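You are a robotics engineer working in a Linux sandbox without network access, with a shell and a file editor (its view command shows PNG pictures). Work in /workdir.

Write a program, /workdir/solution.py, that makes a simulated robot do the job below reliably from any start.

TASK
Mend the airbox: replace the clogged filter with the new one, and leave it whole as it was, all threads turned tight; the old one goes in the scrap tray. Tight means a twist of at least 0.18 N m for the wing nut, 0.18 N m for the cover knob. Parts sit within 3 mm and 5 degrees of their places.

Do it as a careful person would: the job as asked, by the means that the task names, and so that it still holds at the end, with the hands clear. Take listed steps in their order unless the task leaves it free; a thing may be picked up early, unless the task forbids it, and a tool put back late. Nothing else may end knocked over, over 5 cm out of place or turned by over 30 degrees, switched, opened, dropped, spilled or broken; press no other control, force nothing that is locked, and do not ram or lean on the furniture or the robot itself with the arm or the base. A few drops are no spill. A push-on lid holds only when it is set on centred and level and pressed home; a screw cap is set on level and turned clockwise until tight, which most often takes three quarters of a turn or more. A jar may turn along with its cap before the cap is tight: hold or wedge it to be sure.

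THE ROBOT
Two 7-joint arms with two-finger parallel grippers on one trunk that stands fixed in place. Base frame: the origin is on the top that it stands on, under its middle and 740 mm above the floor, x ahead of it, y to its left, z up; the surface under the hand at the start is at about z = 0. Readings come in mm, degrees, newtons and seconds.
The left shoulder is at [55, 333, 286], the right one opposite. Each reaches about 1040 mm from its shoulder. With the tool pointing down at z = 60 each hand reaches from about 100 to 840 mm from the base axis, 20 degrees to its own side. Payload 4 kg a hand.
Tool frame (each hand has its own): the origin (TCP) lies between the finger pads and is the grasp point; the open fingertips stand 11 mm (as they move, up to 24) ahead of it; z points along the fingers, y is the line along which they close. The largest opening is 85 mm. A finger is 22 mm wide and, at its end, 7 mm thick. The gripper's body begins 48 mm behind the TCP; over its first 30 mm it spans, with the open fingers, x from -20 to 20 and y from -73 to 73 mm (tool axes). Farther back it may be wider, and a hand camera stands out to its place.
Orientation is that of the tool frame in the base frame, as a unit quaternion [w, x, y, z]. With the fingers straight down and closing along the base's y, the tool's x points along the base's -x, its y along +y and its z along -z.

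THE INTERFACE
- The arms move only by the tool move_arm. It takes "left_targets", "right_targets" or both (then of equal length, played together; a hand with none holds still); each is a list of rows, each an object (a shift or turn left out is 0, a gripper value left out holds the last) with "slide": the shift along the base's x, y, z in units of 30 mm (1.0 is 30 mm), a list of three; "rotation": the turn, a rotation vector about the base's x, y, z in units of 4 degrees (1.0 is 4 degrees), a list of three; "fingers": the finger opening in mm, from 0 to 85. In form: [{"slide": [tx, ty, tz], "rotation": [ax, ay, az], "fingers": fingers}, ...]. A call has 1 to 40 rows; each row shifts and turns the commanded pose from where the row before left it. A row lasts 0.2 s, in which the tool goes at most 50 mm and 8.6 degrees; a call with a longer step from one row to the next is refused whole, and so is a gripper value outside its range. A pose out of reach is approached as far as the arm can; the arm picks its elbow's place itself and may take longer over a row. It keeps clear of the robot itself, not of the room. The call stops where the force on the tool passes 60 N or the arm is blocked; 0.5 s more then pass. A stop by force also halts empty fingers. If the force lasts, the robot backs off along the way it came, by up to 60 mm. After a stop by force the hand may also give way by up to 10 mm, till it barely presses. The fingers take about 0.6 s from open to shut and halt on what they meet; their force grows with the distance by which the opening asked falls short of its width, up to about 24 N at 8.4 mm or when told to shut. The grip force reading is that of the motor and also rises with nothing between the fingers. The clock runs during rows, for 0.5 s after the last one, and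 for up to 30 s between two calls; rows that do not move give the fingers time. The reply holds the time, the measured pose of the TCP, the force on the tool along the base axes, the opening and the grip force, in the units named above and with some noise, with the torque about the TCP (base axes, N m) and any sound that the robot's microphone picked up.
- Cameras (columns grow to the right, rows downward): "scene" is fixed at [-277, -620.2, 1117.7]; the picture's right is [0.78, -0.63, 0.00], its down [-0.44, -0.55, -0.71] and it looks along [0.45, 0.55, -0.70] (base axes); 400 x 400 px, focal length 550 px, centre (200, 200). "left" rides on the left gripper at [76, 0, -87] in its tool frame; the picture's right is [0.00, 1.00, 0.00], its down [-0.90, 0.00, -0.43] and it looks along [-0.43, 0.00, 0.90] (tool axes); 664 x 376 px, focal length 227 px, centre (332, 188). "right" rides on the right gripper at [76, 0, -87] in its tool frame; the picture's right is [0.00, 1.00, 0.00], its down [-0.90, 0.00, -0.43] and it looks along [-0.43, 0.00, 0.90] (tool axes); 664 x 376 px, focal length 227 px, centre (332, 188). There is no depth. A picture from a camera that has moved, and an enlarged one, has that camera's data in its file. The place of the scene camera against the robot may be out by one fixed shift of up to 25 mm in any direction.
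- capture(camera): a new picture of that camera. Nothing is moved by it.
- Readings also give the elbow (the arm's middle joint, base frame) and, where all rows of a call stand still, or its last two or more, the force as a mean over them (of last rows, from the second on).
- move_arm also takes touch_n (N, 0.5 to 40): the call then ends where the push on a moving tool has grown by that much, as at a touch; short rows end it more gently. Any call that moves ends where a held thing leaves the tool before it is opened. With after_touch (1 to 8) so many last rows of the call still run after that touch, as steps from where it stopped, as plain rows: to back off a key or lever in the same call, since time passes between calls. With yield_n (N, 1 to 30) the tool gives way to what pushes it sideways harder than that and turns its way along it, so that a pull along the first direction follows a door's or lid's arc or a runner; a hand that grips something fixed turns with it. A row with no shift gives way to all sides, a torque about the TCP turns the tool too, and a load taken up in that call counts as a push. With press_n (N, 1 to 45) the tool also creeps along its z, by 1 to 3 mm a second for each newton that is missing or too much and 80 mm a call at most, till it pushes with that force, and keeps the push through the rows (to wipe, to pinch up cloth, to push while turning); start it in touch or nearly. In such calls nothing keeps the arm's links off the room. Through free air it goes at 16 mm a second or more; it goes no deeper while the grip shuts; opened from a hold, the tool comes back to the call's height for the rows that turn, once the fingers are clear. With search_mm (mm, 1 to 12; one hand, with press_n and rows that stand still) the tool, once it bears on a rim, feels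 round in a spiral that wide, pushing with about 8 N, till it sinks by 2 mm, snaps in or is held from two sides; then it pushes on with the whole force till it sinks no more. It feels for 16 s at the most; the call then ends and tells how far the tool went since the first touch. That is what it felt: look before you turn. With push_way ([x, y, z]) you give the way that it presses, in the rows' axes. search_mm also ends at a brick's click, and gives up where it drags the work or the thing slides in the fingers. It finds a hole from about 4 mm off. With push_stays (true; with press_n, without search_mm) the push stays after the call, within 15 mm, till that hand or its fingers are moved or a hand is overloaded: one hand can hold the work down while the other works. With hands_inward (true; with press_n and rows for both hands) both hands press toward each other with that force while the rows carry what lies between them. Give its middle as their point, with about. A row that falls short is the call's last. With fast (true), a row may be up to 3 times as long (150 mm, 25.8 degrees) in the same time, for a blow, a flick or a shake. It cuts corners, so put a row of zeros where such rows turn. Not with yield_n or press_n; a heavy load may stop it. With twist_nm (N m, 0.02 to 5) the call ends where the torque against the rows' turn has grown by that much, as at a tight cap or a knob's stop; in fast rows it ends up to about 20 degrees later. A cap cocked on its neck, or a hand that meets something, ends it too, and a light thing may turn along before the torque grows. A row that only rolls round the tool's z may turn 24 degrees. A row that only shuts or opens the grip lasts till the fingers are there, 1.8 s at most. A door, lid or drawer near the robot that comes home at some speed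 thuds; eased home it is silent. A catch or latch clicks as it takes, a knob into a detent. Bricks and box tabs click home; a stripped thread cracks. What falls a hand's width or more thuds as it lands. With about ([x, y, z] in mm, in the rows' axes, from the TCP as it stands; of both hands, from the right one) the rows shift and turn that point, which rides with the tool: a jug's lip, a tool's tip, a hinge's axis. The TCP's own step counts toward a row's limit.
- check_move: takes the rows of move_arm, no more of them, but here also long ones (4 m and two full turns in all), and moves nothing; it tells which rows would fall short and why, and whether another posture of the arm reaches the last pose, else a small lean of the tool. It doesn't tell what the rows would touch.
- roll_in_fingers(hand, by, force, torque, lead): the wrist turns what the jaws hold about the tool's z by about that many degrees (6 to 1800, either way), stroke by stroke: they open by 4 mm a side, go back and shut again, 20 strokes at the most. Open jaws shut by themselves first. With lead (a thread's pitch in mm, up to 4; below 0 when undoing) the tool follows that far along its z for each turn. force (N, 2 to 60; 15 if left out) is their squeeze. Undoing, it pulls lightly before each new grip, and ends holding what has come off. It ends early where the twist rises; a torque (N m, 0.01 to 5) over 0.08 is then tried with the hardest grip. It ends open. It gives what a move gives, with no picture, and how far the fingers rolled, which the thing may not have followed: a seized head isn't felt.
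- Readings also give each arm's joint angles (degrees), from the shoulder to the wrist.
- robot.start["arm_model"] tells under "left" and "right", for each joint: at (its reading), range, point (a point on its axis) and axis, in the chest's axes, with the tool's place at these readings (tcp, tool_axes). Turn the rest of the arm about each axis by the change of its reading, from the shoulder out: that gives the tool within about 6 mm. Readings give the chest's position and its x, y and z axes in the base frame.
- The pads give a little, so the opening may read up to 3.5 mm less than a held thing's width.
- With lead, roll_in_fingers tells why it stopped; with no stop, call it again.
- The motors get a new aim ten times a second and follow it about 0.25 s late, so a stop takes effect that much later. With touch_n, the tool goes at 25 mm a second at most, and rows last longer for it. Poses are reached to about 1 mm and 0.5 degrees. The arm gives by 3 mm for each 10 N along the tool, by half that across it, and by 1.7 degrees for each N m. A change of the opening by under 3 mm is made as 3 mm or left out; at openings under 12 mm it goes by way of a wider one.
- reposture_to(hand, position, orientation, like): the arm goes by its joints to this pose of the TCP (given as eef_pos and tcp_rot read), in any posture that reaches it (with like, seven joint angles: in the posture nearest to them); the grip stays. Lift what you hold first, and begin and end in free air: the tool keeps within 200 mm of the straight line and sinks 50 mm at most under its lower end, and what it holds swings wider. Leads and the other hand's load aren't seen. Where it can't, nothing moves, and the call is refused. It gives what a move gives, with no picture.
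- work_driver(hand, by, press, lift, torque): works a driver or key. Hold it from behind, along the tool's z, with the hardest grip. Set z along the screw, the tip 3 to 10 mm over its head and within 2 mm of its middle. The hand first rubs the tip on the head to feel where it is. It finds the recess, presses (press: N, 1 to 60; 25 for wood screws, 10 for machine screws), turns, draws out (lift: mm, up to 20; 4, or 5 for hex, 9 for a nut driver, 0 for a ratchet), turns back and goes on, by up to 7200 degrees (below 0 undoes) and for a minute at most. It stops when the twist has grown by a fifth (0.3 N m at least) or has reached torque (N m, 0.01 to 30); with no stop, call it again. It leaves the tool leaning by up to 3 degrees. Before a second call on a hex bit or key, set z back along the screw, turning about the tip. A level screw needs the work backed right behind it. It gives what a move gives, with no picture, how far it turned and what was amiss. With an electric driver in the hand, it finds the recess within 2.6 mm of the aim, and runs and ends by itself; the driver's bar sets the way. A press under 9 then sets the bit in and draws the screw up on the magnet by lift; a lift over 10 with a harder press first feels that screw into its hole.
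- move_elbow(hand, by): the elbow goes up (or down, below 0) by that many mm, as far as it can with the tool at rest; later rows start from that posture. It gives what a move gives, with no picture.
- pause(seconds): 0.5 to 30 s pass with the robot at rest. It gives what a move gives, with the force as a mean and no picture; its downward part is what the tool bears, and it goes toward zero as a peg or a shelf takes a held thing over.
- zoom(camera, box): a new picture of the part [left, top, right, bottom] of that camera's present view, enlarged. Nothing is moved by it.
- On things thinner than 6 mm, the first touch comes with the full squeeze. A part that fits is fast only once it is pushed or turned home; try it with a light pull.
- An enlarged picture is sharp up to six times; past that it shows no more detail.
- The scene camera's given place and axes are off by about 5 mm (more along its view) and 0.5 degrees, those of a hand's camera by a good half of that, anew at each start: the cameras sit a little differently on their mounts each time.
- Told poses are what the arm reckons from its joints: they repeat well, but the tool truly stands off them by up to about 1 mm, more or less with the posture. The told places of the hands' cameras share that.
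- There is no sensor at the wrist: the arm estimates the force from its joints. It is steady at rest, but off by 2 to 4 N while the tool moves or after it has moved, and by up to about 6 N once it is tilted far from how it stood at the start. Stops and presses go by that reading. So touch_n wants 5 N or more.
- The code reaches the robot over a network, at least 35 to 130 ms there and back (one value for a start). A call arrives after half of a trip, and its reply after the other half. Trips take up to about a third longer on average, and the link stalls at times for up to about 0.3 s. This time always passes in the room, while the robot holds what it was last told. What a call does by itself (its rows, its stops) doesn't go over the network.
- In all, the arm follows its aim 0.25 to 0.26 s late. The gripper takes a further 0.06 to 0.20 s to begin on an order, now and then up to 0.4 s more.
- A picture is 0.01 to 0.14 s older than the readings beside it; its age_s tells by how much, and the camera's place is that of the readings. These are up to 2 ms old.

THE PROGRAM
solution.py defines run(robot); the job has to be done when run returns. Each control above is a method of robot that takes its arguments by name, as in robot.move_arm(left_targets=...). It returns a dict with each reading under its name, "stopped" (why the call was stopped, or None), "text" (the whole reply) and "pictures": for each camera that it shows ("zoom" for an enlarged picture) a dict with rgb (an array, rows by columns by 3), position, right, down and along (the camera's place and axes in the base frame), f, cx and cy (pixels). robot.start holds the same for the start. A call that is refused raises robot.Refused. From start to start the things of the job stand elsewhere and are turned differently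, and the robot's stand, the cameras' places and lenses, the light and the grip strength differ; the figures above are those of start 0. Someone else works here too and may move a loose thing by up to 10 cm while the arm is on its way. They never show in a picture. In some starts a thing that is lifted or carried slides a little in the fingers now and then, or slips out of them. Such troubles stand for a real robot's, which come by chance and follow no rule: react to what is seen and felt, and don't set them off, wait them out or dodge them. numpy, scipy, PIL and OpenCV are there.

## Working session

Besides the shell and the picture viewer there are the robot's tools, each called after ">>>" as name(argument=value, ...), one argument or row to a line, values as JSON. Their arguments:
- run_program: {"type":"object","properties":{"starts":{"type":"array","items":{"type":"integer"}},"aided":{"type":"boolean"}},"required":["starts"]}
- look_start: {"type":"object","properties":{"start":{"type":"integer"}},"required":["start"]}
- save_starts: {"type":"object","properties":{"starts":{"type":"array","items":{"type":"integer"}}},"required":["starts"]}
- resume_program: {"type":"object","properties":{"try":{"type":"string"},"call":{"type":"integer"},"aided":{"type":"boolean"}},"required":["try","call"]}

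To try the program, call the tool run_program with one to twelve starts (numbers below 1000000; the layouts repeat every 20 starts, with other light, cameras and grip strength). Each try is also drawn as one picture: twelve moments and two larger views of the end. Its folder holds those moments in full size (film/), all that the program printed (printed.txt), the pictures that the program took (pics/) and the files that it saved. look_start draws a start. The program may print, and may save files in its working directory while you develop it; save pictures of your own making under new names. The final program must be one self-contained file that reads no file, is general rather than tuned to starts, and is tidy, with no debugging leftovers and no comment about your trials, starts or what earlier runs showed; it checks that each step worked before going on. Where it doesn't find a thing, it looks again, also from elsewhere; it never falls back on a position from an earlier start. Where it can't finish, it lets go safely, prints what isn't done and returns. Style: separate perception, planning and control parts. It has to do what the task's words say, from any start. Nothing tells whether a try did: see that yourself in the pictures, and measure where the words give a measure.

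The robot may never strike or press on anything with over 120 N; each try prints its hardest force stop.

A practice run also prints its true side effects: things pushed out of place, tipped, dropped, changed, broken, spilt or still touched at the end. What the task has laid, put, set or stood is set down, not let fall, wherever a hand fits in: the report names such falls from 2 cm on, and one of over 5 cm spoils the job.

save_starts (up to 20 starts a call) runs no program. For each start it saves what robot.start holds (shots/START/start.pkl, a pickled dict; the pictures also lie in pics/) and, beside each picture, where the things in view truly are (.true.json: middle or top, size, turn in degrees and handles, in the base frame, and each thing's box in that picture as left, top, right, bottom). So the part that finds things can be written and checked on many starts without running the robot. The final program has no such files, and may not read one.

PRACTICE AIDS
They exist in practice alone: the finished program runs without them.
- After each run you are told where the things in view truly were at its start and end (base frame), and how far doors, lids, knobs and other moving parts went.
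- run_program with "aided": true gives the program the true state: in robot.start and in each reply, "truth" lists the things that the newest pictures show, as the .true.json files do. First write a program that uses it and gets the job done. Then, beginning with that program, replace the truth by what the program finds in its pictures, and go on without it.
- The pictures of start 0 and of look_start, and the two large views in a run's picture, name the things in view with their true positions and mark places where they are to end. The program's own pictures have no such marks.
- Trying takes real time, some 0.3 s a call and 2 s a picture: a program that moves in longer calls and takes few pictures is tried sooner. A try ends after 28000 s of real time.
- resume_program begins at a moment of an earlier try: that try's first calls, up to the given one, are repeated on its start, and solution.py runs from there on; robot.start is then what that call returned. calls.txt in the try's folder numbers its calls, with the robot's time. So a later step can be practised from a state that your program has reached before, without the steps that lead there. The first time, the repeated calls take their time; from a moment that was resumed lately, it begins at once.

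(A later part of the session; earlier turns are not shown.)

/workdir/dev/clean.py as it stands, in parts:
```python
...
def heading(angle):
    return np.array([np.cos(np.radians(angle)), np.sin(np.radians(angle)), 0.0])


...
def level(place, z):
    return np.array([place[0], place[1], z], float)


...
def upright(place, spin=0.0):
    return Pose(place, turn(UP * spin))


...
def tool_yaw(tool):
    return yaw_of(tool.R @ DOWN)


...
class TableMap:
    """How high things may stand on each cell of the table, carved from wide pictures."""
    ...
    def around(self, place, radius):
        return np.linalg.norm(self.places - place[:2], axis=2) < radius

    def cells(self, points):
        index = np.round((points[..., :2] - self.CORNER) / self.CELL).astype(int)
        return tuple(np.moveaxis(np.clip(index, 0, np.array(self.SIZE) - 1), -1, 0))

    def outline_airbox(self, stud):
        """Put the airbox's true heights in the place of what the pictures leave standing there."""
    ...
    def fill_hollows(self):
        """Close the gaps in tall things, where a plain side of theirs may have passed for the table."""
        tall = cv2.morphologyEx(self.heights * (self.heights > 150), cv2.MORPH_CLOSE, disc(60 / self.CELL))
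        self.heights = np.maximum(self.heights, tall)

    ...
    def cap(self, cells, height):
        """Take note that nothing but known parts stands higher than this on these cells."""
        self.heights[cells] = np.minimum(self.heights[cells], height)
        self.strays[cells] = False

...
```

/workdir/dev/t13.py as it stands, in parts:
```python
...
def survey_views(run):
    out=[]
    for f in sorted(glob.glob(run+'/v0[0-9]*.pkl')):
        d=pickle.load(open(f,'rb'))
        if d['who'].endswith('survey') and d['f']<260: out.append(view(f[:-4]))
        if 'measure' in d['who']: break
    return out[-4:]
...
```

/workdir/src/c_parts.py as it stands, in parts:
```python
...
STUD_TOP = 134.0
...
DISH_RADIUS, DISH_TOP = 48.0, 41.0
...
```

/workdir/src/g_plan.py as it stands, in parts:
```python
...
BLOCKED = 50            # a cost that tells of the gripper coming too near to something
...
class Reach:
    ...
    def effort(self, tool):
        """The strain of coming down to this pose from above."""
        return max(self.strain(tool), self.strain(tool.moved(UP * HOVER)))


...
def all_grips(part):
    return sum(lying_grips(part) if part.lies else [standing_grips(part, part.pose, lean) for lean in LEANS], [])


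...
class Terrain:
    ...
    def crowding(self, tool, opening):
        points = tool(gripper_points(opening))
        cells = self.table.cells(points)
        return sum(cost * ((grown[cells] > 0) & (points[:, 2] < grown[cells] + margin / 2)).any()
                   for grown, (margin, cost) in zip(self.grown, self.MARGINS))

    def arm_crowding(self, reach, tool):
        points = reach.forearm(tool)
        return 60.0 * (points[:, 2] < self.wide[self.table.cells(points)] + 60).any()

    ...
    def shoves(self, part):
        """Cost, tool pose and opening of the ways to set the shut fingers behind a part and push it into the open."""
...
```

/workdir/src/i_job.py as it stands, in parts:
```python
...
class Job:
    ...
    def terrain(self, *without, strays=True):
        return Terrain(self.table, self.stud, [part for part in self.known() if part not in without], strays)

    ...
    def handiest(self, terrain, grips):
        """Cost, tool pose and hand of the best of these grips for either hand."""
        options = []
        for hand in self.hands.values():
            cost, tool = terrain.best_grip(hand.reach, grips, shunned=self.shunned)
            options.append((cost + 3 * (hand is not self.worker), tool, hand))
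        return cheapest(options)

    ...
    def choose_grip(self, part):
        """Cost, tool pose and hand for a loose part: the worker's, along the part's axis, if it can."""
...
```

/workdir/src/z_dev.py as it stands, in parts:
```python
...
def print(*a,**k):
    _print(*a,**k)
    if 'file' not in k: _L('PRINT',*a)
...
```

```bash
cd /workdir; cat dev/tr.sh dev/lg.sh dev/dr.sh; grep -n "PRINT" runs/028_start46/log.txt | head; awk '/PRINT take off the wing nut: it slipped/{f=1} f{print}' runs/028_start46/log.txt | cut -c1-210 | head -50
```

```text
#!/bin/sh
# tr.sh run pattern n : brief trace from the first line with the pattern
n=$(grep -n "$2" /workdir/runs/$1/log.txt | head -1 | cut -d: -f1)
tail -n +$((n-${4:-6})) /workdir/runs/$1/log.txt | grep "see_in_hand\|see_resting\|PRINT\|close>\|release\|shove" | grep -v "on_level\|let_go" | sed 's/ F \[.*J/ J/; s/ E \[[^]]*\]//; s/  */ /g; s/\. / /g; s/take_off>\|put_on>//; s/take_loose>//; s/carry_aside>//; s/locate>inspect>//; s/ col [0-9.]*//;s/recognise//; s/fit_resting//; s/ [0-9.]*s$//; s/close>fingers 3/CLOSE/; s/stopped in.*//; s/lower_onto>//; s/\.0\b//g' | cut -c1-${W:-160} | head -$3
#!/bin/sh
# lg.sh log pattern before after [nth]
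n=$(grep -n "$2" $1 | sed -n "${5:-1}p" | cut -d: -f1); sed -n "$((n-$3)),$((n+$4))p" $1 | sed 's/ F \[/ F[/; s/ E \[[^]]*\]//; s/  */ /g; s/\. / /g; s/\.\]/]/g; s/take_off>\|put_on>//; s/ [0-9.]*s$//' | cut -c1-${W:-200}
#!/bin/sh
# dr.sh run n : brief trace of the nth drop
awk -v n=$2 '/^DROP/{k++} k==n+1' /workdir/runs/$1/log.txt | grep "see_in_hand\|see_resting\|PRINT\|close>\|DROP\|FOUND\|release\|stopped" | grep -v "on_level\|let_go" | sed 's/ F \[.*J/ J/; s/ E \[[^]]*\]//; s/  */ /g; s/\. / /g; s/recover>//; s/take_loose>//; s/locate>inspect>//; s/ col [0-9.]*//;s/recognise//; s/fit_resting//; s/ [0-9.]*s$//; s/_close>close>fingers 3/CLOSE/; s/stopped in.*//; s/lower_onto>//; s/\.0\b//g' | cut -c1-${W:-150}
273:PRINT take off the wing nut: it slipped out of the fingers
292:PRINT take off the wing nut: the fingers met something on their way down
312:PRINT take off the wing nut: the fingers met something on their way down
331:PRINT take off the wing nut: the fingers met something on their way down
350:PRINT take off the wing nut: the fingers met something on their way down
380:PRINT take off the wing nut: the fingers met something on their way down
PRINT take off the wing nut: it slipped out of the fingers
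#245 t414 r let_go>withdraw>fingers 3 [288.7 120.5 168.3] yaw 4 w 46.4 F [ 0.3 -1.1 -1. ] Mz -0.08 J [ 42.  39. -36.  86.  24.  63. 102.] E [ 259. -161.  616.] 
#246 t415 r let_go>withdraw>rise 3 [289.1 120.7 199.8] yaw 4 w 46.4 F [ 1.2 -0.4 -1.3] Mz 0.09 J [ 41.  37. -37.  83.  23.  68. 103.] E [ 252. -170.  625.] 
#247 t416 l let_go>withdraw>fingers 3 [280.5 559.8 419.8] yaw 180 w 85.2 F [0.1 0.1 0.5] Mz -0.05 J [-39.   0.   8.  86.   0.  94.  46.] E [ 59. 336. 707.] 
#248 t417 l let_go>withdraw>rise 1 [280.5 559.8 419.8] yaw 180 w 85.2 F [0.2 0.1 0.6] Mz -0.05 J [-39.   0.   8.  86.   0.  94.  46.] E [ 59. 336. 707.] 
#249 t419 r take_off>locate>sightings>travel>cross 8 [289.1 120.7 259.5] yaw -46 w 85.2 F [-0.8 -0.7 -0.5] Mz -0.03 J [ 39.  30. -30.  80.   6.  69.  67.] E [ 226. -205.  651.] 
   v047 fit_resting take_off>locate>sightings>scan wing nut met 0.6 [289.77 142.27  12.12] tilt 0.0 spin 7 col 0.91 T [289.0, 143.0, 15.0] [5.0, 24.0] 7.0 0 0.9s
#252 t422 r take_off>locate>inspect>travel>cross 9 [289.1 132.8 207. ] yaw -110 w 46.4 F [1.2 0.1 0.6] Mz 0.03 J [ 56.  30. -11.  86.   6.  60.   2.] E [ 181. -159.  651.] 
#253 t425 r take_off>locate>inspect>travel>cross 9 [289.4 143.5 154.8] yaw -173 w 46.4 F [-0.1 -1.2  0.2] Mz 0.07 J [ 67.  37.   5.  83.  -4.  60. -54.] E [163. -98. 621.] 
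#254 t426 r take_off>locate>inspect>travel>move 1 [289.3 143.7 130. ] yaw -173 w 46.4 F [ 1.  -1.6 -0.4] Mz -0.08 J [ 67.  39.   5.  85.  -4.  56. -54.] E [168. -89. 613.] 
   v048 NOTICE take_off>locate>inspect>look_for_strays 0 
#256 t426 r take_off>locate>inspect>travel>cross 1 [288.9 142.8 129.5] yaw -173 w 46.4 F [0.8 0.6 0.6] Mz -0.1 J [ 67.  39.   5.  85.  -4.  56. -54.] E [168. -89. 614.] 
#257 t427 r take_off>locate>inspect>travel>move 1 [289.  142.1 120.7] yaw -173 w 46.4 F [ 0.  -0.2  0.9] Mz 0.04 J [ 67.  39.   5.  86.  -4.  55. -54.] E [170. -86. 610.] 
   v049 fit_resting take_off>locate>inspect>see_resting wing nut met 0.68 [288.93 142.84  14.35] tilt 0.0 spin 7 col 0.54 T [289.0, 143.0, 15.0] [5.0, 24.0] 7.0 0 0.6s
   v049 on_level take_off>locate>inspect>see_resting wing nut met [0.67] [288.6  142.81   4.  ] tilt 0.0 spin 7 col 0.54 T [289.0, 143.0, 15.0] [5.0, 24.0] 7.0 0 0.0s
#259 t429 r take_off>take_loose>carry_aside>grasp>move 1 [288.2 143.7 121.4] yaw -173 w 46.4 F [-0.6  0.  -0.1] Mz 0.02 J [ 67.  39.   5.  86.  -4.  55. -54.] E [169. -86. 610.] 
#260 t432 r take_off>take_loose>carry_aside>grasp>feel_down>rise 23 [288.7 143.8  68.7] yaw -173 w 46.4 F [ 0.3 -0.7  0.3] Mz -0.01 J [ 67.  44.   4.  88.  -4.  48. -54.] E [180. -64. 589.] stopped in row 16 (r
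#261 t433 r take_off>take_loose>carry_aside>grasp>feel_down>rise 1 [288.3 143.3  68.3] yaw -173 w 46.4 F [-0.6 -1.4  4. ] Mz 0.11 J [ 67.  44.   4.  88.  -4.  48. -54.] E [180. -64. 589.] 
#262 t434 r take_off>take_loose>carry_aside>grasp>feel_down>rise 1 [288.4 143.3  68.6] yaw -173 w 46.4 F [-0.3 -0.4  0.9] Mz 0.1 J [ 67.  44.   4.  88.  -4.  48. -54.] E [180. -64. 589.] 
PRINT take off the wing nut: the fingers met something on their way down
#263 t435 r let_go>withdraw>fingers 3 [288.4 142.7  68.5] yaw -173 w 54.0 F [-0.5 -2.9  1.7] Mz -0.08 J [ 67.  44.   4.  89.  -4.  48. -54.] E [180. -65. 590.] 
#264 t438 r let_go>withdraw>rise 9 [288.6 143.5 200.5] yaw -173 w 54.4 F [-0.7 -0.3  0.1] Mz 0.09 J [ 67.  34.   5.  79.  -3.  67. -55.] E [ 157. -115.  634.] 
#265 t440 r let_go>rest>fly>rise 4 [288.  143.8 369.3] yaw -173 w 85.2 F [-0.3  0.6 -0.6] Mz -0.11 J [ 67.  30.   5.  54.  -2.  95. -56.] E [ 149. -137.  649.] 
#266 t444 r let_go>rest>fly>swing [360.2, -329.9, 419.9] J [8.3, -2.0, 7.9, 87.8, 0.5, 94.3, -0.4] like [ 1. -2.  0. 88.  0. 94. -1.] 
#267 t445 l let_go>withdraw>fingers 3 [280.5 559.8 419.8] yaw 180 w 85.2 F [0.3 0.1 0.6] Mz -0.05 J [-39.   0.   8.  86.   0.  94.  47.] E [ 59. 336. 707.] 
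#268 t446 l let_go>withdraw>rise 1 [280.5 559.8 419.8] yaw 180 w 85.2 F [0.2 0.2 0.5] Mz -0.05 J [-39.   0.   8.  86.   0.  94.  47.] E [ 59. 336. 707.] 
#269 t449 r take_off>locate>inspect>travel>cross 12 [323.5 -92.7 344.5] yaw -87 w 46.4 F [-0.5 -0.7  1. ] Mz -0.06 J [ 29.   7. -14.  93.   2.  81.  50.] E [ 104. -312.  704.] 
#270 t452 r take_off>locate>inspect>travel>cross 12 [287.9 143.  269.1] yaw 7 w 46.4 F [ 0.7 -1.5 -0.4] Mz -0.05 J [ 46.  36. -34.  70.  19.  80. 108.] E [ 233. -161.  630.] 
#271 t454 r take_off>locate>inspect>travel>move 4 [287.7 143.3 129.2] yaw 7 w 46.4 F [-1.1  0.7 -0.1] Mz -0.07 J [ 47.  43. -30.  84.  23.  60. 105.] E [ 258. -126.  596.] 
   v050 NOTICE take_off>locate>inspect>look_for_strays 0 
#273 t455 r take_off>locate>inspect>travel>rise 1 [288.5 142.7 149.6] yaw 7 w 46.4 F [ 0.3 -0.5  1.1] Mz 0.0 J [ 47.  41. -31.  82.  22.  62. 105.] E [ 254. -133.  603.] 
#274 t456 r take_off>locate>inspect>travel>cross 1 [288.2 142.7 149.2] yaw 7 w 46.4 F [ 0.6 -0.4  0.5] Mz -0.05 J [ 47.  42. -31.  82.  22.  62. 105.] E [ 254. -133.  603.] 
#275 t456 r take_off>locate>inspect>travel>move 1 [288.1 143.4 121.8] yaw 7 w 46.4 F [-0.8 -1.5 -1.2] Mz -0.02 J [ 47.  44. -30.  84.  24.  59. 104.] E [ 260. -123.  593.] 
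   v051 fit_resting take_off>locate>inspect>see_resting wing nut met 0.71 [288.67 142.22  13.7 ] tilt 0.0 spin 7 col 1.00 T [289.0, 143.0, 15.0] [5.0, 24.0] 7.0 0 0.6s
   v051 on_level take_off>locate>inspect>see_resting wing nut met [0.71] [288.75 142.23   4.  ] tilt 0.0 spin 7 col 1.00 T [289.0, 143.0, 15.0] [5.0, 24.0] 7.0 0 0.0s
#277 t458 r take_off>take_loose>carry_aside>grasp>move 1 [289.3 141.8 122.1] yaw 7 w 46.4 F [ 0.1  0.7 -0.7] Mz -0.01 J [ 47.  43. -30.  84.  24.  59. 104.] E [ 260. -124.  594.] 
#278 t462 r take_off>take_loose>carry_aside>grasp>feel_down>rise 23 [289.2 142.8  68.5] yaw 7 w 46.0 F [ 0.3 -1.   1.3] Mz -0.07 J [ 48.  48. -28.  87.  26.  52. 102.] E [ 272. -104.  570.] stopped in row 16 (r
#279 t462 r take_off>take_loose>carry_aside>grasp>feel_down>rise 1 [289.2 142.6  68.2] yaw 7 w 46.4 F [ 0.7 -0.2  3.5] Mz -0.1 J [ 48.  48. -28.  87.  26.  52. 102.] E [ 272. -105.  571.] 
#280 t463 r take_off>take_loose>carry_aside>grasp>feel_down>rise 1 [289.3 141.8  67.8] yaw 7 w 46.4 F [ 0.2 -0.1  1.5] Mz -0.04 J [ 48.  48. -28.  87.  26.  52. 102.] E [ 272. -105.  571.] 
PRINT take off the wing nut: the fingers met something on their way down
#281 t464 r let_go>withdraw>fingers 3 [289.4 141.5  68.2] yaw 7 w 54.0 F [ 0.2 -1.9  1.1] Mz 0.0 J [ 48.  48. -28.  88.  26.  51. 102.] E [ 273. -106.  571.] 
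#282 t467 r let_go>withdraw>rise 9 [288.4 142.3 200.1] yaw 7 w 54.4 F [-0.3  1.3  0.1] Mz -0.04 J [ 46.  38. -33.  78.  21.  70. 106.] E [ 246. -149.  618.] 
#283 t468 l let_go>withdraw>fingers 3 [280.4 559.8 419.8] yaw 180 w 85.2 F [0.1 0.3 0.6] Mz -0.05 J [-39.   0.   8.  86.   0.  94.  47.] E [ 59. 336. 707.] 
#284 t469 l let_go>withdraw>rise 1 [280.4 559.8 419.8] yaw 180 w 85.2 F [0.  0.1 0.5] Mz -0.05 J [-39.   0.   8.  86.   0.  94.  47.] E [ 59. 336. 707.] 
#285 t471 r take_off>locate>inspect>travel>cross 9 [285.5 141.9 181.7] yaw -56 w 46.4 F [-0.1 -0.1  0.3] Mz -0.02 J [ 46.  35. -22.  86.   5.  58.  58.] E [ 229. -162.  633.] 
#286 t473 r take_off>locate>inspect>travel>cross 9 [281.8 141.8 164.1] yaw -118 w 46.4 F [-0.7 -0.1 -1.2] Mz 0.02 J [ 66.  27.   2. 104.  -0.  32.  -3.] E [ 141. -160.  662.] 
#287 t476 r take_off>locate>inspect>travel>cross 8 [277.8 142.4 148.5] yaw -173 w 46.4 F [-0.2 -0.3 -1.9] Mz 0.03 J [103.  36.  37. 100.   3.  39. -69.] E [  9. -82. 622.] 
#288 t476 r take_off>locate>inspect>travel>move 1 [279.  142.  131.8] yaw -173 w 46.4 F [-2.1  0.8 -0.6] Mz 0.09 J [102.  38.  36. 101.   3.  36. -70.] E [ 10. -72. 615.] 
   v052 NOTICE take_off>locate>inspect>look_for_strays 0 
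#290 t477 r take_off>locate>inspect>travel>rise 1 [277.6 141.8 144.2] yaw -173 w 46.4 F [ 0.6  1.3 -0.2] Mz -0.1 J [103.  37.  37. 100.   3.  38. -69.] E [ 10. -80. 621.] 
```

View /workdir/runs/028_start46/film.png

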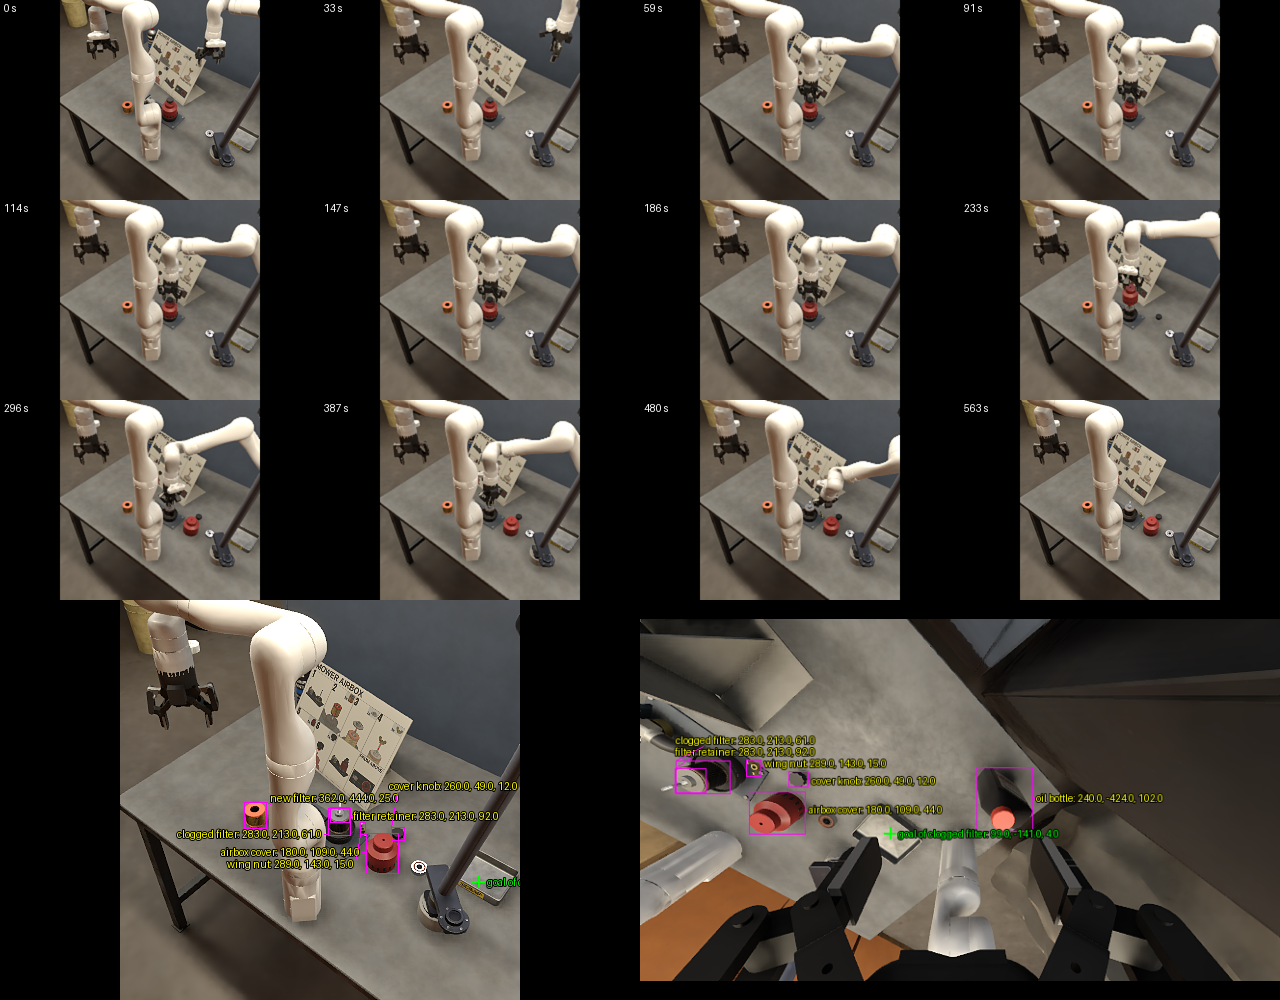

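```bash
cd /workdir/dev; cat t13.py | head -30; cat t24.py | head -40; ls ../runs/026_start106/heights.npy; grep CAL ../runs/028_start46/log.txt
```

```text
from vt import *
exec(open('clean.py').read(),ns); globals().update(ns)
def survey_views(run):
    out=[]
    for f in sorted(glob.glob(run+'/v0[0-9]*.pkl')):
        d=pickle.load(open(f,'rb'))
        if d['who'].endswith('survey') and d['f']<260: out.append(view(f[:-4]))
        if 'measure' in d['who']: break
    return out[-4:]
if __name__=='__main__':
  ims=[]
  for k in (17,11,19):
    for v in survey_views(f'/workdir/runs/016_start{k}'):
        im=v.raw[...,::-1].copy(); b=bare_table(v); im[b,1]=np.minimum(255,im[b,1].astype(int)+45); ims.append(im)
  mont(ims,4,s=.66)
from t13 import *
run=sys.argv[1]; H=np.load(f'/workdir/runs/{run}/heights.npy')
ims=[cv2.resize(cv2.applyColorMap(np.uint8(np.clip(H*3+40*(H>0),0,255)),cv2.COLORMAP_JET)[::-1,::-1],None,fx=2,fy=2,interpolation=0)]
for i in sys.argv[2:]: ims.append(view(f'/workdir/runs/{run}/v{int(i):03d}').raw[::-1,::-1,::-1])
mont(ims,2)
../runs/026_start106/heights.npy
CAL (array([ 2.08, -2.24, -1.81]), array([-0.47,  0.14,  0.08]), array([282.7 , 211.87,  36.  ]), array([282.65, 211.86, 124.  ]), np.float64(9.075035638396287))
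```

```bash
cd /workdir/dev; cat > t25.py <<'E'
# which parts round the dish can be gripped or shoved (offline)
from t13 import *
import sys
st=pickle.load(open('/workdir/shots/6/start.pkl','rb'))
class R: start=st; Refused=KeyError
def job_for(run,stud):
    j=Job(R); t=TableMap([]); t.heights=np.load(f'/workdir/runs/{run}/heights.npy'); j.table=t; j.stud=np.array([*stud,STUD_TOP]); return j
def floor(j,p): return 5.0 if 0<j.table.heights[j.table.cells(p)]<10 else 0.
if __name__=='__main__':
  run,stud=sys.argv[1],[float(x) for x in sys.argv[2].split(',')]
  j=job_for(run,stud)
  for part,on,spins_ in ((j.nut,(j.old,j.retainer),(0,45,90,135)),(j.retainer,(j.old,),(0,)),(j.knob,(j.cover,),(0,))):
    for p in j.parts: p.pose=None
    for p in on: p.pose=upright(level(j.stud,p.seat))
    print(part.name)
    for r in (0,8,16,26,40):
        row=[]
        for a in range(0,360,30):
            c=''
            for s in spins_:
                pl=level(j.stud,0)+heading(a)*(DISH_RADIUS+part.shape.radius*(0.5 if part is j.nut else 1)+r)
                if j.table.heights[j.table.cells(pl)]>10: c+='#'; continue
                part.pose=upright(level(pl,floor(j,pl)),a+s)
                cost=j.choose_grip(part)[0]
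                if cost<BLOCKED: c+='g'; continue
                ter=j.terrain(part); c+='s' if j.handiest(ter,ter.shoves(part))[0]<BLOCKED else '.'
            row.append(c)
        print(r,' '.join(row),flush=True)
E
time python3 t25.py 026_start106 282.7,211.9
```

```text
wing nut
0 .... #### #### .... g... g... g... .... .... .... .... ....
8 .... #### .... .... ssss ssss gsss gsss gsss g... .... ....
16 .... #### .... .... ssss ssss gsss gsss gsss gsss .... ....
26 .... .... .... .... gsss sssg ggsg gsss gsss gssg .... ....
40 .... .... .... ssss ggsg .g.g gsss ggss gssg ggss .... ....
retainer
0 . # . . g s g g g g . .
8 . . . . g g g s s g . g
16 g . . s g g g g g g g g
26 . . . g g g g g g g g g
40 g . . s g g g g g g g .
cover knob
0 . # . . . . g g g g . .
8 . # . . . . g g g g . .
16 . . . . . . g g . g . .
26 . . . . . . g g g g . .
40 . . . . g g g g g g . .
real	0m22.841s
user	0m22.932s
sys	0m0.059s
```

```bash
cd /workdir/dev; cat > t26.py <<'E'
from t25 import *
run,stud=sys.argv[1],[float(x) for x in sys.argv[2].split(',')]
j=job_for(run,stud); H=j.table.heights
i,k=j.table.cells(j.stud)
for row in H[i+36:i-28:-2,k+36:k-36:-2]: print(''.join('%3d'%v if v else '  .' for v in row))
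E
python3 t26.py 026_start106 282.7,211.9
```

```text
  .  .  .  .  .  .  .  .  .  .  .  .  .  .  .  .  .  .  .  .  . 60100110120130140150170180190200210220230240
  .  .  .  .  .  .  .  .  .  .  .  .  .  .  .  .  .  .  .  .  .  . 90100110120130140160170180190200210220230
  .  .  .  .  .  .  .  .  .  5  .  .  .  .  .  .  .  .  .  .  .  . 50 80 90110120130140150160170190200210220
  .  .  .  .  .  .  .  . 72  5  5  .  .  .  .  .  .  .  .  .  .  .  . 60 80 90100120130140150160170180190210
  .  .  .  .  .  .  5 72 72 72  5  5  .  .  .  .  .  .  .  .  .  .  . 60 70 80 90100110130140150160170180190
  .  .  .  .  .  5 72 72 72 72 72  5  5  .  .  .  .  .  .  .  .  .  .  . 60 70 80 90100110120130140160170170
  .  .  .  .  5 72 72 72 72 72 72 72  5  5  .  .  .  .  .  .  .  .  .  .  . 50 70 80 90100110120130140  .  .
  .  .  .  5 72 72 72 72 72 72 72 72 72  5  5  .  .  .  .  .  .  .  .  .  . 40 50 60 70 80 90100110  .  .  .
  .  .  5 72 72 72 72 72 72 72 72 72 72  5  5  5  .  .  .  .  .  .  .  .  .  . 40 50 60 70 80 70  .  .  .  .
  .  .  5 72 72 72 72 72 72 72 72 72  5  5  5  5  5  .  .  .  .  .  .  .  .  .  . 30 40 40 30  .  .  .  .  .
  .  .  5  5 72 72 72 72 72 72 72 58 58  5  5  5  5  5  .  .  .  .  .  .  .  .  .  .  .  .  .  .  .  .  .  .
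  .  .  5  5  5 72 72 72 72 72 58 58 58 58  5  5  5  5  5  .  .  .  .  .  .  .  .  .  .  .  .  .  .  .  .  .
  .  .  .  .  5  5 72 72 72  5 58 58 58 58 58  5  5  5  5  5  .  .  .  .  .  .  .  .  .  .  .  .  .  .  .  .
  .  .  .  .  .  5  5 72  5  5  5 58 58 58 58 58  5  5  5  5  5  .  .  .  .  .  .  .  .  .  .  .  .  .  .  .
  .  .  .  .  .  .  5  5  5  5  5  5 58 58 58 58 41 41 41 41 41  5  .  .  .  .  .  .  .  .  .  .  .  .  .  .
  .  .  .  .  .  .  .  5  5  5  5  5  5 58 58 41 41 41 41 41 41 41  5  .  .  .  .  .  .  .  .  .  .  .  .  .
  .  .  .  .  .  .  .  .  5  5  5  5  5  5 41 41 41 41 41 41 41 41 41  5  .  .  .  .  .  .  .  .  .  .  .  .
  .  .  .  .  .  .  .  .  .  5  5  5  5  5 41 41 41 41 41 41 41 41 41  5  5  5  .  .  .  .  .  .  .  .  .  .
  .  .  .  .  .  .  .  .  .  .  5  5  5  5 41 41 41 41 41 41 41 41 41  5  5  5  5  .  .  .  .  .  .  .  .  .
  .  .  .  .  .  .  .  .  .  .  .  5  5  5 41 41 41 41 41 41 41 41 41  5  5  5  5  .  .  .  .  .  .  .  .  .
  .  .  .  .  .  .  .  .  .  .  .  .  5  5 41 41 41 41 41 41 41 41 41  5  5  5  5  .  .  .  .  .  .  .  .  .
  .  .  .  .  .  .  .  .  .  .  .  .  .  5  5 41 41 41 41 41 41 41  5  5  5  5  5  .  .  .  .  .  .  .  .  .
  .  .  .  .  .  .  .  .  .  .  .  .  .  .  5  5 41 41 41 41 41  5  5  5  5  .  .  .  .  .  .  .  .  .  .  .
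  .  .  .  .  .  .  .  .  .  .  .  .  .  .  .  5  5  5  5  5  5  5  5  5  .  .  .  .  .  .  .  .  .  .  .  .
  .  .  .  .  .  .  .  .  .  .  .  .  .  .  .  .  5  5  5  5  5  5  5  .  .  .  .  .  .  .  .  .  .  .  .  .
  .  .  .  .  .  .  .  .  .  .  .  .  .  .  .  .  .  5  5  5  5  5  .  .  .  .  .  .  .  .  .  .  .  .  .  .
  .  .  .  .  .  .  .  .  .  .  .  .  .  .  .  .  .  .  5  5  5  .  .  .  .  .  .  .  .  .  .  .  .  .  .  .
  .  .  .  .  .  .  .  .  .  .  .  .  .  .  .  .  .  .  .  5  .  .  .  .  .  .  .  .  .  .  .  .  .  .  .  .
  .  .  .  .  .  .  .  .  .  .  .  .  .  .  .  .  .  .  .  .  .  .  .  .  .  .  .  .  .  .  .  .  .  .  .  .
  .  .  .  .  .  .  .  .  .  .  .  .  .  .  .  .  .  .  .  .  .  .  .  .  .  .  .  .  .  .  .  .  .  .  .  .
  .  .  .  .  .  .  .  .  .  .  .  .  .  .  .  .  .  .  .  .  .  .  .  .  .  .  .  .  .  .  .  .  .  .  .  .
  .  .  .  .  .  .  .  .  .  .  .  .  .  .  .  .  .  .  .  .  .  .  .  .  .  .  .  .  .  .  .  .  .  .  .  .
```

```bash
cd /workdir/dev; cat > t27.py <<'E'
from t25 import *
j=job_for('026_start106',(282.7,211.9)); part=j.nut
for p in (j.old,j.retainer): p.pose=upright(level(j.stud,p.seat))
for a,r in((330,97),(270,70)):
  pl=level(j.stud,0)+heading(a)*r
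  part.pose=upright(level(pl,floor(j,pl)),a+(0 if a==330 else 97)); ter=j.terrain(part)
  for h in j.hands.values():
    print(h.side,[(round(tool_yaw(t)),round(180-t.tilt),round(min(99,h.reach.effort(t))),ter.crowding(t,o),ter.arm_crowding(h.reach,t)) for c,t,o in all_grips(part)][:8])
  sh=ter.shoves(part); print(len(sh))
  for h in j.hands.values():
    print(h.side,sorted((round(c),round(tool_yaw(t)),round(min(99,h.reach.effort(t))),ter.crowding(t,o),ter.arm_crowding(h.reach,t)) for c,t,o in sh)[:8])
E
python3 t27.py | sed 's/np.float64//g'
```

```text
right [(-30, 0, 0, (65.0), (0.0)), (150, 0, 0, (65.0), (0.0)), (-30, 15, 0, (65.0), (0.0)), (150, 15, 0, (65.0), (0.0)), (-30, 15, 0, (65.0), (0.0)), (150, 15, 0, (65.0), (0.0)), (-30, 25, 0, (65.0), (0.0)), (150, 25, 0, (65.0), (60.0))]
left [(-30, 0, 7, (65.0), (0.0)), (150, 0, 0, (65.0), (0.0)), (-30, 15, 99, (65.0), (0.0)), (150, 15, 0, (65.0), (0.0)), (-30, 15, 7, (65.0), (0.0)), (150, 15, 99, (65.0), (0.0)), (-30, 25, 99, (65.0), (0.0)), (150, 25, 0, (65.0), (60.0))]
32
right [(76, -45, 0, (65.0), (0.0)), (76, 135, 0, (65.0), (0.0)), (78, -45, 0, (65.0), (0.0)), (78, -45, 0, (65.0), (0.0)), (78, -30, 0, (65.0), (0.0)), (78, 135, 0, (65.0), (0.0)), (78, 135, 0, (65.0), (0.0)), (78, 150, 0, (65.0), (0.0))]
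left [(76, -45, 5, (65.0), (0.0)), (76, 135, 0, (65.0), (0.0)), (78, -45, 4, (65.0), (0.0)), (78, -45, 5, (65.0), (0.0)), (78, -30, 6, (65.0), (0.0)), (78, 135, 0, (65.0), (0.0)), (78, 135, 0, (65.0), (0.0)), (78, 150, 0, (65.0), (0.0))]
right [(7, 0, 1, (65.0), (0.0)), (-173, 0, 0, (65.0), (0.0)), (7, 15, 0, (65.0), (0.0)), (-173, 15, 0, (65.0), (0.0)), (7, 15, 1, (65.0), (0.0)), (-173, 15, 0, (65.0), (0.0)), (7, 25, 0, (65.0), (0.0)), (-173, 25, 0, (65.0), (0.0))]
left [(7, 0, 2, (65.0), (0.0)), (-173, 0, 1, (65.0), (0.0)), (7, 15, 99, (65.0), (0.0)), (-173, 15, 0, (65.0), (0.0)), (7, 15, 2, (65.0), (0.0)), (-173, 15, 99, (65.0), (0.0)), (7, 25, 99, (65.0), (0.0)), (-173, 25, 0, (65.0), (0.0))]
64
right [(10, 105, 1, (5.0), (0.0)), (12, 105, 1, (5.0), (0.0)), (14, 90, 3, (5.0), (0.0)), (16, 90, 3, (5.0), (0.0)), (18, 60, 5, (65.0), (0.0)), (18, 75, 4, (65.0), (0.0)), (19, 60, 5, (65.0), (0.0)), (19, 75, 4, (5.0), (0.0))]
left [(10, 105, 0, (5.0), (0.0)), (12, 105, 0, (5.0), (0.0)), (14, 90, 0, (5.0), (0.0)), (16, 90, 0, (5.0), (0.0)), (18, 60, 99, (65.0), (0.0)), (18, 75, 0, (65.0), (0.0)), (19, 60, 99, (65.0), (0.0)), (19, 75, 0, (5.0), (0.0))]
```

```bash
cd /workdir/dev; cat > t27.py <<'E'
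from t25 import *
def job_from(run,stud,new):
    j=Job(R); t=TableMap(survey_views('/workdir/runs/'+run)); j.table=t; j.stud=np.array([*stud,STUD_TOP])
    j.new.pose=upright(level(new,0)); t.cap(t.around(j.new.middle,49),0); t.outline_airbox(j.stud); t.fill_hollows(); return j
if __name__=='__main__':
  j=job_from('028_start46',(282.7,211.9),(362,444)); part=j.nut
  for p in (j.old,j.retainer): p.pose=upright(level(j.stud,p.seat))
  j.cover.pose=upright((180,109,0)); j.knob.pose=upright((260,49,0))
  part.pose=upright((288.6,142.8,4),7); ter=j.terrain(part)
  H=ter.heights; i,k=j.table.cells(part.middle)
  for row in H[i+24:i-20:-2,k+24:k-24:-2]: print(''.join('%3d'%v if v else '  .' for v in row))
  sh=ter.shoves(part); print(len(sh))
  for h in j.hands.values():
    print(h.side,sorted((round(c),round(tool_yaw(t)),round(min(99,h.reach.effort(t))),ter.crowding(t,o),ter.arm_crowding(h.reach,t)) for c,t,o in sh)[:8])
E
python3 t27.py | sed 's/np.float64//g'
```

```text
  5  .  .  .  .  .  .  .  .  .  .  . 60 70 80 90100110120140150160  .  .
  5  5  .  .  .  .  .  .  .  .  .  . 40 50 60 80 90100110120130  .  .  .
 72  5  5  .  .  .  .  .  .  .  .  .  . 40 50 60 70 80 90  .  .  .  .  .
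  5  5  5  5  .  .  .  .  .  .  .  .  .  . 40 50 60  .  .  .  .  .  .  .
  5  5  5  5  5  .  .  .  .  .  .  .  .  . 20 30 30 10  .  .  .  .  .  .
  5  5  5  5  5  5  .  .  .  .  .  .  .  .  .  .  .  .  .  .  .  .  .  .
 58  5  5  5  5  5  5  .  .  .  .  .  .  .  .  .  .  .  .  .  .  .  .  .
 58 58  5  5  5  5  5  5  .  .  .  .  .  .  .  .  .  .  .  .  .  .  .  .
 58 58 58  5  5 41 41  5  5  .  .  .  .  .  .  .  .  .  .  .  .  .  .  .
 58 58 58 41 41 41 41 41 41  5  .  .  .  .  .  .  .  .  .  .  .  .  .  .
  5 58 41 41 97 97 97 86 41 41  5  5  .  .  .  .  .  .  .  .  .  .  .  .
  5 41 41 86 97 97 97 97 86 41  5  5  5  .  .  .  .  .  .  .  .  .  .  .
  5 41 41 97 97134 97 97 97 41 41  5  5  .  .  .  .  .  .  .  .  .  .  .
  5 41 41 97 97134134 97 97 41 41  5  5  5  5  .  .  .  .  .  . 22 22  .
  5 41 41 97 97 97 97 97 97 41  5  5  5  5  5  .  .  .  .  . 22 22 22 22
  5  5 41 41 97 97 97 97 41 41  5  5  5  5  .  .  .  .  .  . 22 22 22 22
  .  5 41 41 41 41 41 41 41  5  5  5  5  .  .  .  .  .  .  . 22 22 22 22
  .  .  5  5 41 41 41 41  5  5  5  5  .  .  .  .  .  .  .  .  . 22 22  .
  .  .  .  5  5  5  5  5  5  5  5  .  .  .  .  .  .  .  .  .  .  .  .  .
  .  .  .  .  5  5  5  5  5  5  .  .  .  . 88 88 88 88  .  .  .  .  .  .
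  .  .  .  .  .  5  5  5  5  .  .  .  . 88 88 88 88 88 88  .  .  .  .  .
  .  .  .  .  .  .  5  5  .  .  .  . 88 88 88 88 88 88 88 88  .  .  .  .
60
right [(73, -150, 0, (65.0), (0.0)), (73, 30, 2, (65.0), (0.0)), (74, -150, 0, (65.0), (0.0)), (74, 30, 2, (65.0), (0.0)), (76, -165, 0, (65.0), (0.0)), (76, 15, 1, (65.0), (0.0)), (77, -135, 0, (65.0), (0.0)), (77, 45, 3, (65.0), (0.0))]
left [(73, -150, 1, (65.0), (0.0)), (73, 30, 2, (65.0), (0.0)), (74, -150, 1, (65.0), (0.0)), (74, 30, 2, (65.0), (0.0)), (76, -165, 1, (65.0), (0.0)), (76, 15, 2, (65.0), (0.0)), (77, -135, 2, (65.0), (0.0)), (77, 45, 2, (65.0), (0.0))]
```

```bash
cd /workdir/dev; W=170 ./dr.sh 028_start57 1 | head -60; echo; W=190 ./lg.sh ../runs/028_start57/log.txt "PRINT looking" 9 0; echo;  W=190 ./lg.sh ../runs/028_start114/log.txt "PRINT looking" 7 0
```

```text
DROP wing nut [180 290 146.62] 30
PRINT looking for the wing nut: the right arm did not get where it was sent
PRINT looking for the wing nut: the hand met something on its way down
PRINT wing nut: it is nowhere to be seen
PRINT looking for the wing nut: the right arm did not get where it was sent
PRINT looking for the wing nut: the right arm did not get where it was sent
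 v088  see_resting wing nut met 0 NONE T [109, 248, 6] [-6, 18] -18 118
PRINT wing nut: it is nowhere to be seen
 v092  see_resting wing nut met 0.61 [110.2 240.88 6.66] tilt 96.6 spin -36 T [108, 241, 7] [-6, 20] -20 97
FOUND wing nut [110.41 240.7 6.91] tilt 97
#484 t804 r carry_aside>grasp>close>fingers 3 [117.9 238.4 27 ] yaw 158 w 18.5 J [ 64 54 -16 83 -10 43 -89.] 
 v093  carry_aside>see_in_hand wing nut met [0.6, 0.59, 0.39] [112.88 248.55 19.38] tilt 97.2 spin -34 T [108, 239, 19] [6, 32] -17 97
 v095  carry_aside>park>see_in_hand wing nut met [0.6, 0.59, 0.5] [242.21 81.05 36.22] tilt 96.7 spin -162 T [239, 90, 35] [24, 46] -167 95
#494 t822 r carry_aside>park>feel_down>rise 11 [239.6 89.6 29.2] yaw 8 w 18.5 J [ 57 43 -15 104 17 35 106.] 
#497 t825 r carry_aside>park>release>fingers 3 [239.6 89.6 29.2] yaw 8 w 45.5 J [ 57 43 -15 104 17 35 106.] 
 v097  see_resting wing nut met 0.65 [242.43 91.54 7.23] tilt 96.8 spin -150 T [241, 91, 7] [-6, 20] -168 97
#507 t844 r carry_aside>grasp>close>fingers 3 [243.2 93.1 25.5] yaw -166 w 18.5 J [ 83 44 25 104 -28 38 -28.] 
 v098  carry_aside>see_in_hand wing nut met [0.44, 0.38, 0.5] [242.41 83.97 17.41] tilt 95.7 spin -151 T [239, 93, 18] [5, 30] -170 94
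 v100  carry_aside>park>see_in_hand wing nut met [0.58, 0.55, 0.56] [249.6 72.44 38.16] tilt 95.3 spin -64 T [239, 70, 38] [25, 50] -81 94
#515 t854 r carry_aside>park>feel_down>rise 11 [240 72.7 25.6] yaw -76 w 18 J [ 68 41 2 108 -2 31 40.] 
#518 t857 r carry_aside>park>release>fingers 3 [240.2 72.9 25.5] yaw -76 w 46 J [ 68 41 2 108 -2 31 40.] 
 v102  see_resting wing nut met 0.67 [239.75 71.06 7.16] tilt 97.7 spin -63 T [239, 70, 7] [-6, 20] -81 97
#526 t870 r carry_aside>grasp>close>fingers 3 [239.5 71.9 25.1] yaw -79 w 18.5 J [ 68 41 3 108 -3 31 38.] 
 v103  carry_aside>see_in_hand wing nut met [0.53, 0.44, 0.47] [249.37 73.32 19.02] tilt 94.3 spin -64 T [239, 71, 18] [6, 31] -80 93
 v105  carry_aside>park>see_in_hand wing nut met [0.56, 0.6, 0.55] [247.56 76.43 35.61] tilt 92.3 spin -34 T [239, 70, 36] [25, 48] -50 91
#533 t877 r carry_aside>park>feel_down>rise 10 [239.5 71.3 26.5] yaw -49 w 18.5 J [ 63 41 -4 108 6 31 60.] 
#536 t880 r carry_aside>park>release>fingers 3 [239.7 71.6 25.6] yaw -49 w 46.4 J [ 63 41 -4 108 6 31 60.] 
 v107  see_resting wing nut met 0.69 [239.38 70.73 6.7 ] tilt 96.4 spin -31 T [238, 70, 7] [-6, 20] -50 97
#545 t895 r carry_aside>grasp>close>fingers 3 [233.5 76.9 26.8] yaw -48 w 18.5 J [82 47 6 97 16 49 43.] 
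 v108  carry_aside>see_in_hand wing nut met [0.62, 0.61, 0.45] [246.92 76.62 19.64] tilt 96.5 spin -33 T [239, 70, 19] [6, 32] -49 97
 v110  carry_aside>park>see_in_hand wing nut met [0.57, 0.52, 0.56] [208.82 47.97 38.07] tilt 96.9 spin -116 T [199, 50, 37] [26, 48] -109 97
#553 t905 r carry_aside>park>feel_down>rise 11 [199.7 51.5 28.8] yaw -108 w 18.5 J [ 76 38 9 114 -10 28 12.] 
#556 t908 r carry_aside>park>release>fingers 3 [199.7 51.6 28.8] yaw -108 w 46 J [ 76 38 9 114 -10 28 12.] 
 v112  see_resting wing nut met 0.62 [199.21 50.35 7.15] tilt 96.6 spin -124 T [198, 49, 7] [-6, 20] -109 97
#564 t922 r carry_aside>grasp>close>fingers 3 [199.1 51.2 25.7] yaw -111 w 18 J [ 76 38 9 115 -11 27 10.] 
 v113  carry_aside>see_in_hand wing nut met [0.57, 0.55, 0.47] [207.13 46.08 17.32] tilt 93.2 spin -118 T [197, 50, 19] [8, 30] -111 90
 v115  carry_aside>park>see_in_hand wing nut met [0.57, 0.53, 0.5] [246.78 76.35 37.83] tilt 90.8 spin -58 T [238, 71, 40] [29, 51] -51 90
#572 t931 r carry_aside>park>feel_down>rise 11 [238.6 71.7 25.7] yaw -51 w 18 J [ 62 41 -6 108 8 31 56.] 
#575 t934 r carry_aside>park>release>fingers 3 [238.6 72 25.7] yaw -51 w 46.4 J [ 62 41 -6 108 8 31 56.] 
 v117  see_resting wing nut met 0.59 [238.63 70.61 7 ] tilt 96.6 spin -66 T [237, 70, 7] [-6, 20] -51 97
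#583 t947 r carry_aside>grasp>close>fingers 3 [238.5 70.9 24.6] yaw -53 w 18 J [ 62 41 -6 108 8 31 54.] 
 v118  carry_aside>see_in_hand wing nut met [0.52, 0.4, 0.5] [246 76.17 19.12] tilt 92.6 spin -60 T [237, 70, 20] [9, 31] -52 89
 v120  carry_aside>park>see_in_hand wing nut met [0.57, 0.53, 0.53] [247.44 75.16 36.89] tilt 89.7 spin -59 T [238, 70, 39] [28, 50] -52 89
#590 t954 r carry_aside>park>feel_down>rise 11 [239.1 70.9 24.4] yaw -53 w 18 J [ 61 41 -7 108 9 31 53.] 
#593 t957 r carry_aside>park>release>fingers 3 [239.3 71 24.4] yaw -53 w 46.4 J [ 61 41 -7 108 9 31 53.] 
 v122  see_resting wing nut met 0.58 [238.17 70.12 7.06] tilt 96.5 spin -67 T [237, 70, 7] [-6, 20] -52 97
PRINT wing nut: it could not be got hold of from above
 v124  see_resting wing nut met 0.59 [238.4 70.19 7.24] tilt 96.5 spin -67 T [237, 70, 7] [-6, 20] -52 97
FOUND wing nut [238.44 70.04 6.93] tilt 97
#613 t992 r carry_aside>grasp>close>fingers 3 [234 76.5 29.2] yaw 126 w 14.7 J [ 87 48 16 95 5 51 -132.] 
 v125  carry_aside>see_in_hand wing nut met [0.14, 0.15, 0.15] NONE T [232, 67, 19] [5, 33] -84 88
 v125  carry_aside>see_in_hand wing nut met [0.15, 0.12, 0.18] NONE T [232, 67, 19] [5, 33] -84 88
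 v125  carry_aside>see_in_hand wing nut met [0.16, 0.21, 0.17] NONE T [232, 67, 19] [5, 33] -84 88
PRINT wing nut: it is not to be seen in the fingers
PRINT clearing the right hand: something lies where it was to stand
 v131  see_resting wing nut met 0.61 [251.71 67.69 6.76] tilt 118 spin 103 T [250, 67, 6] [-6, 18] 103 118
FOUND wing nut [251.38 67.47 5.98] tilt 118
#659 t1060 r carry_aside>grasp>close>fingers 3 [249.1 76 28.7] yaw 103 w 13.6 J [ 80 51 12 88 2 59 -148.] 
PRINT wing nut: the fingers did not close on it squarely
 v133  see_resting wing nut met 0.61 [256.08 70.95 7.46] tilt 97 spin 137 T [255, 70, 7] [-6, 20] 123 97

#387 t620 r recover>locate>sightings>travel>cross 8 [ 306.4 -104.9 420.2] yaw -58 w 85.1 F[-0.3 -0.4 2.5] Mz 0.03 J [ 27 2 -6 84 -10 93 89] 
#388 t622 r recover>locate>sightings>travel>cross 8 [280.4 -0.2 420.1] yaw -0 w 85.1 F[-1 -2.2 1.7] Mz -0.29 J [ 36 20 -19 65 -6 105 125] 
 v076 fit_resting recover>locate>sightings>scan wing nut met 0.54 [141.39 312.37 11.04] tilt 179.5 spin 40 col 1.00
#391 t630 r recover>locate>inspect>travel>cross 10 [227.9 -2.8 419.9] yaw -49 w 46.0 F[-2.1 -1.1 2.5] Mz -0.05 J [ 37 6 -20 81 -7 91 73] 
#392 t633 r recover>locate>inspect>travel>cross 9 [161.4 133.3 420.2] yaw -113 w 46.0 F[-2.4 0.5 1.5] Mz -0.06 J [ 68 22 -16 60 7 97 -15] 
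#393 t635 r recover>locate>inspect>travel>cross 9 [131.8 245.9 420.5] yaw -141 w 46.0 F[-3.4 -0.8 -0.7] Mz -0.16 J [ 86 31 -7 47 17 92 -51] 
#394 t636 r recover>locate>inspect>travel>cross>move 1 [131.9 245.8 420.6] yaw -141 w 46.0 F[-3.4 -0.9 -0.7] Mz -0.15 J [ 86 31 -7 47 17 92 -51] 
#395 t636 r recover>locate>inspect>travel>cross>move 3 [132.1 248 420 ] yaw -141 w 46.0 F[-3.3 0.3 0.2] Mz -0.18 J [ 86 31 -7 47 17 92 -51] 
#396 t637 r recover>locate>inspect>travel>cross>move 3 [132.1 247.7 420.4] yaw -141 w 46.0 F[-3.5 -0.1 1 ] Mz -0.17 J [ 87 31 -7 47 17 92 -51] 
PRINT looking for the wing nut: the right arm did not get where it was sent

#330 t558 r fetch>locate>inspect>travel>cross 6 [ 371.6 -158.7 126.7] yaw -166 w 46.5 F[-0.5 2.1 1.7] Mz -0.13 J [ 18 22 -13 118 8 40 -23] 
 v066 NOTICE fetch>locate>inspect>look_for_strays 275 [ 375.6 -102.44]
#332 t560 r fetch>locate>inspect>travel>cross 2 [ 371.5 -157.5 74.2] yaw -166 w 48.0 F[-0.9 1.3 6.7] Mz -0.08 J [ 20 29 -11 122 10 30 -25] 
#333 t560 r fetch>locate>inspect>travel>cross>move 1 [ 371.7 -157.7 72.7] yaw -166 w 47.7 F[-0.4 1.2 5.4] Mz -0.19 J [ 20 29 -11 122 10 30 -25] 
#334 t561 r fetch>locate>inspect>travel>move 1 [ 371.5 -157.4 71.8] yaw -166 w 48.0 F[-1.3 0.3 10.7] Mz -0.21 J [ 20 29 -11 122 10 30 -25] 
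#335 t562 r fetch>locate>inspect>travel>move 1 [ 371.8 -157.6 71.6] yaw -166 w 48.3 F[-3.4 1.1 18 ] Mz -0.05 J [ 20 29 -11 122 10 29 -25] 
#336 t563 r fetch>locate>inspect>travel>move 1 [ 371.9 -157.8 71.6] yaw -166 w 48.9 F[-3.9 0.6 24.9] Mz -0.09 J [ 20 29 -11 122 10 29 -25] 
PRINT looking for the wing nut: the right arm did not get where it was sent
```

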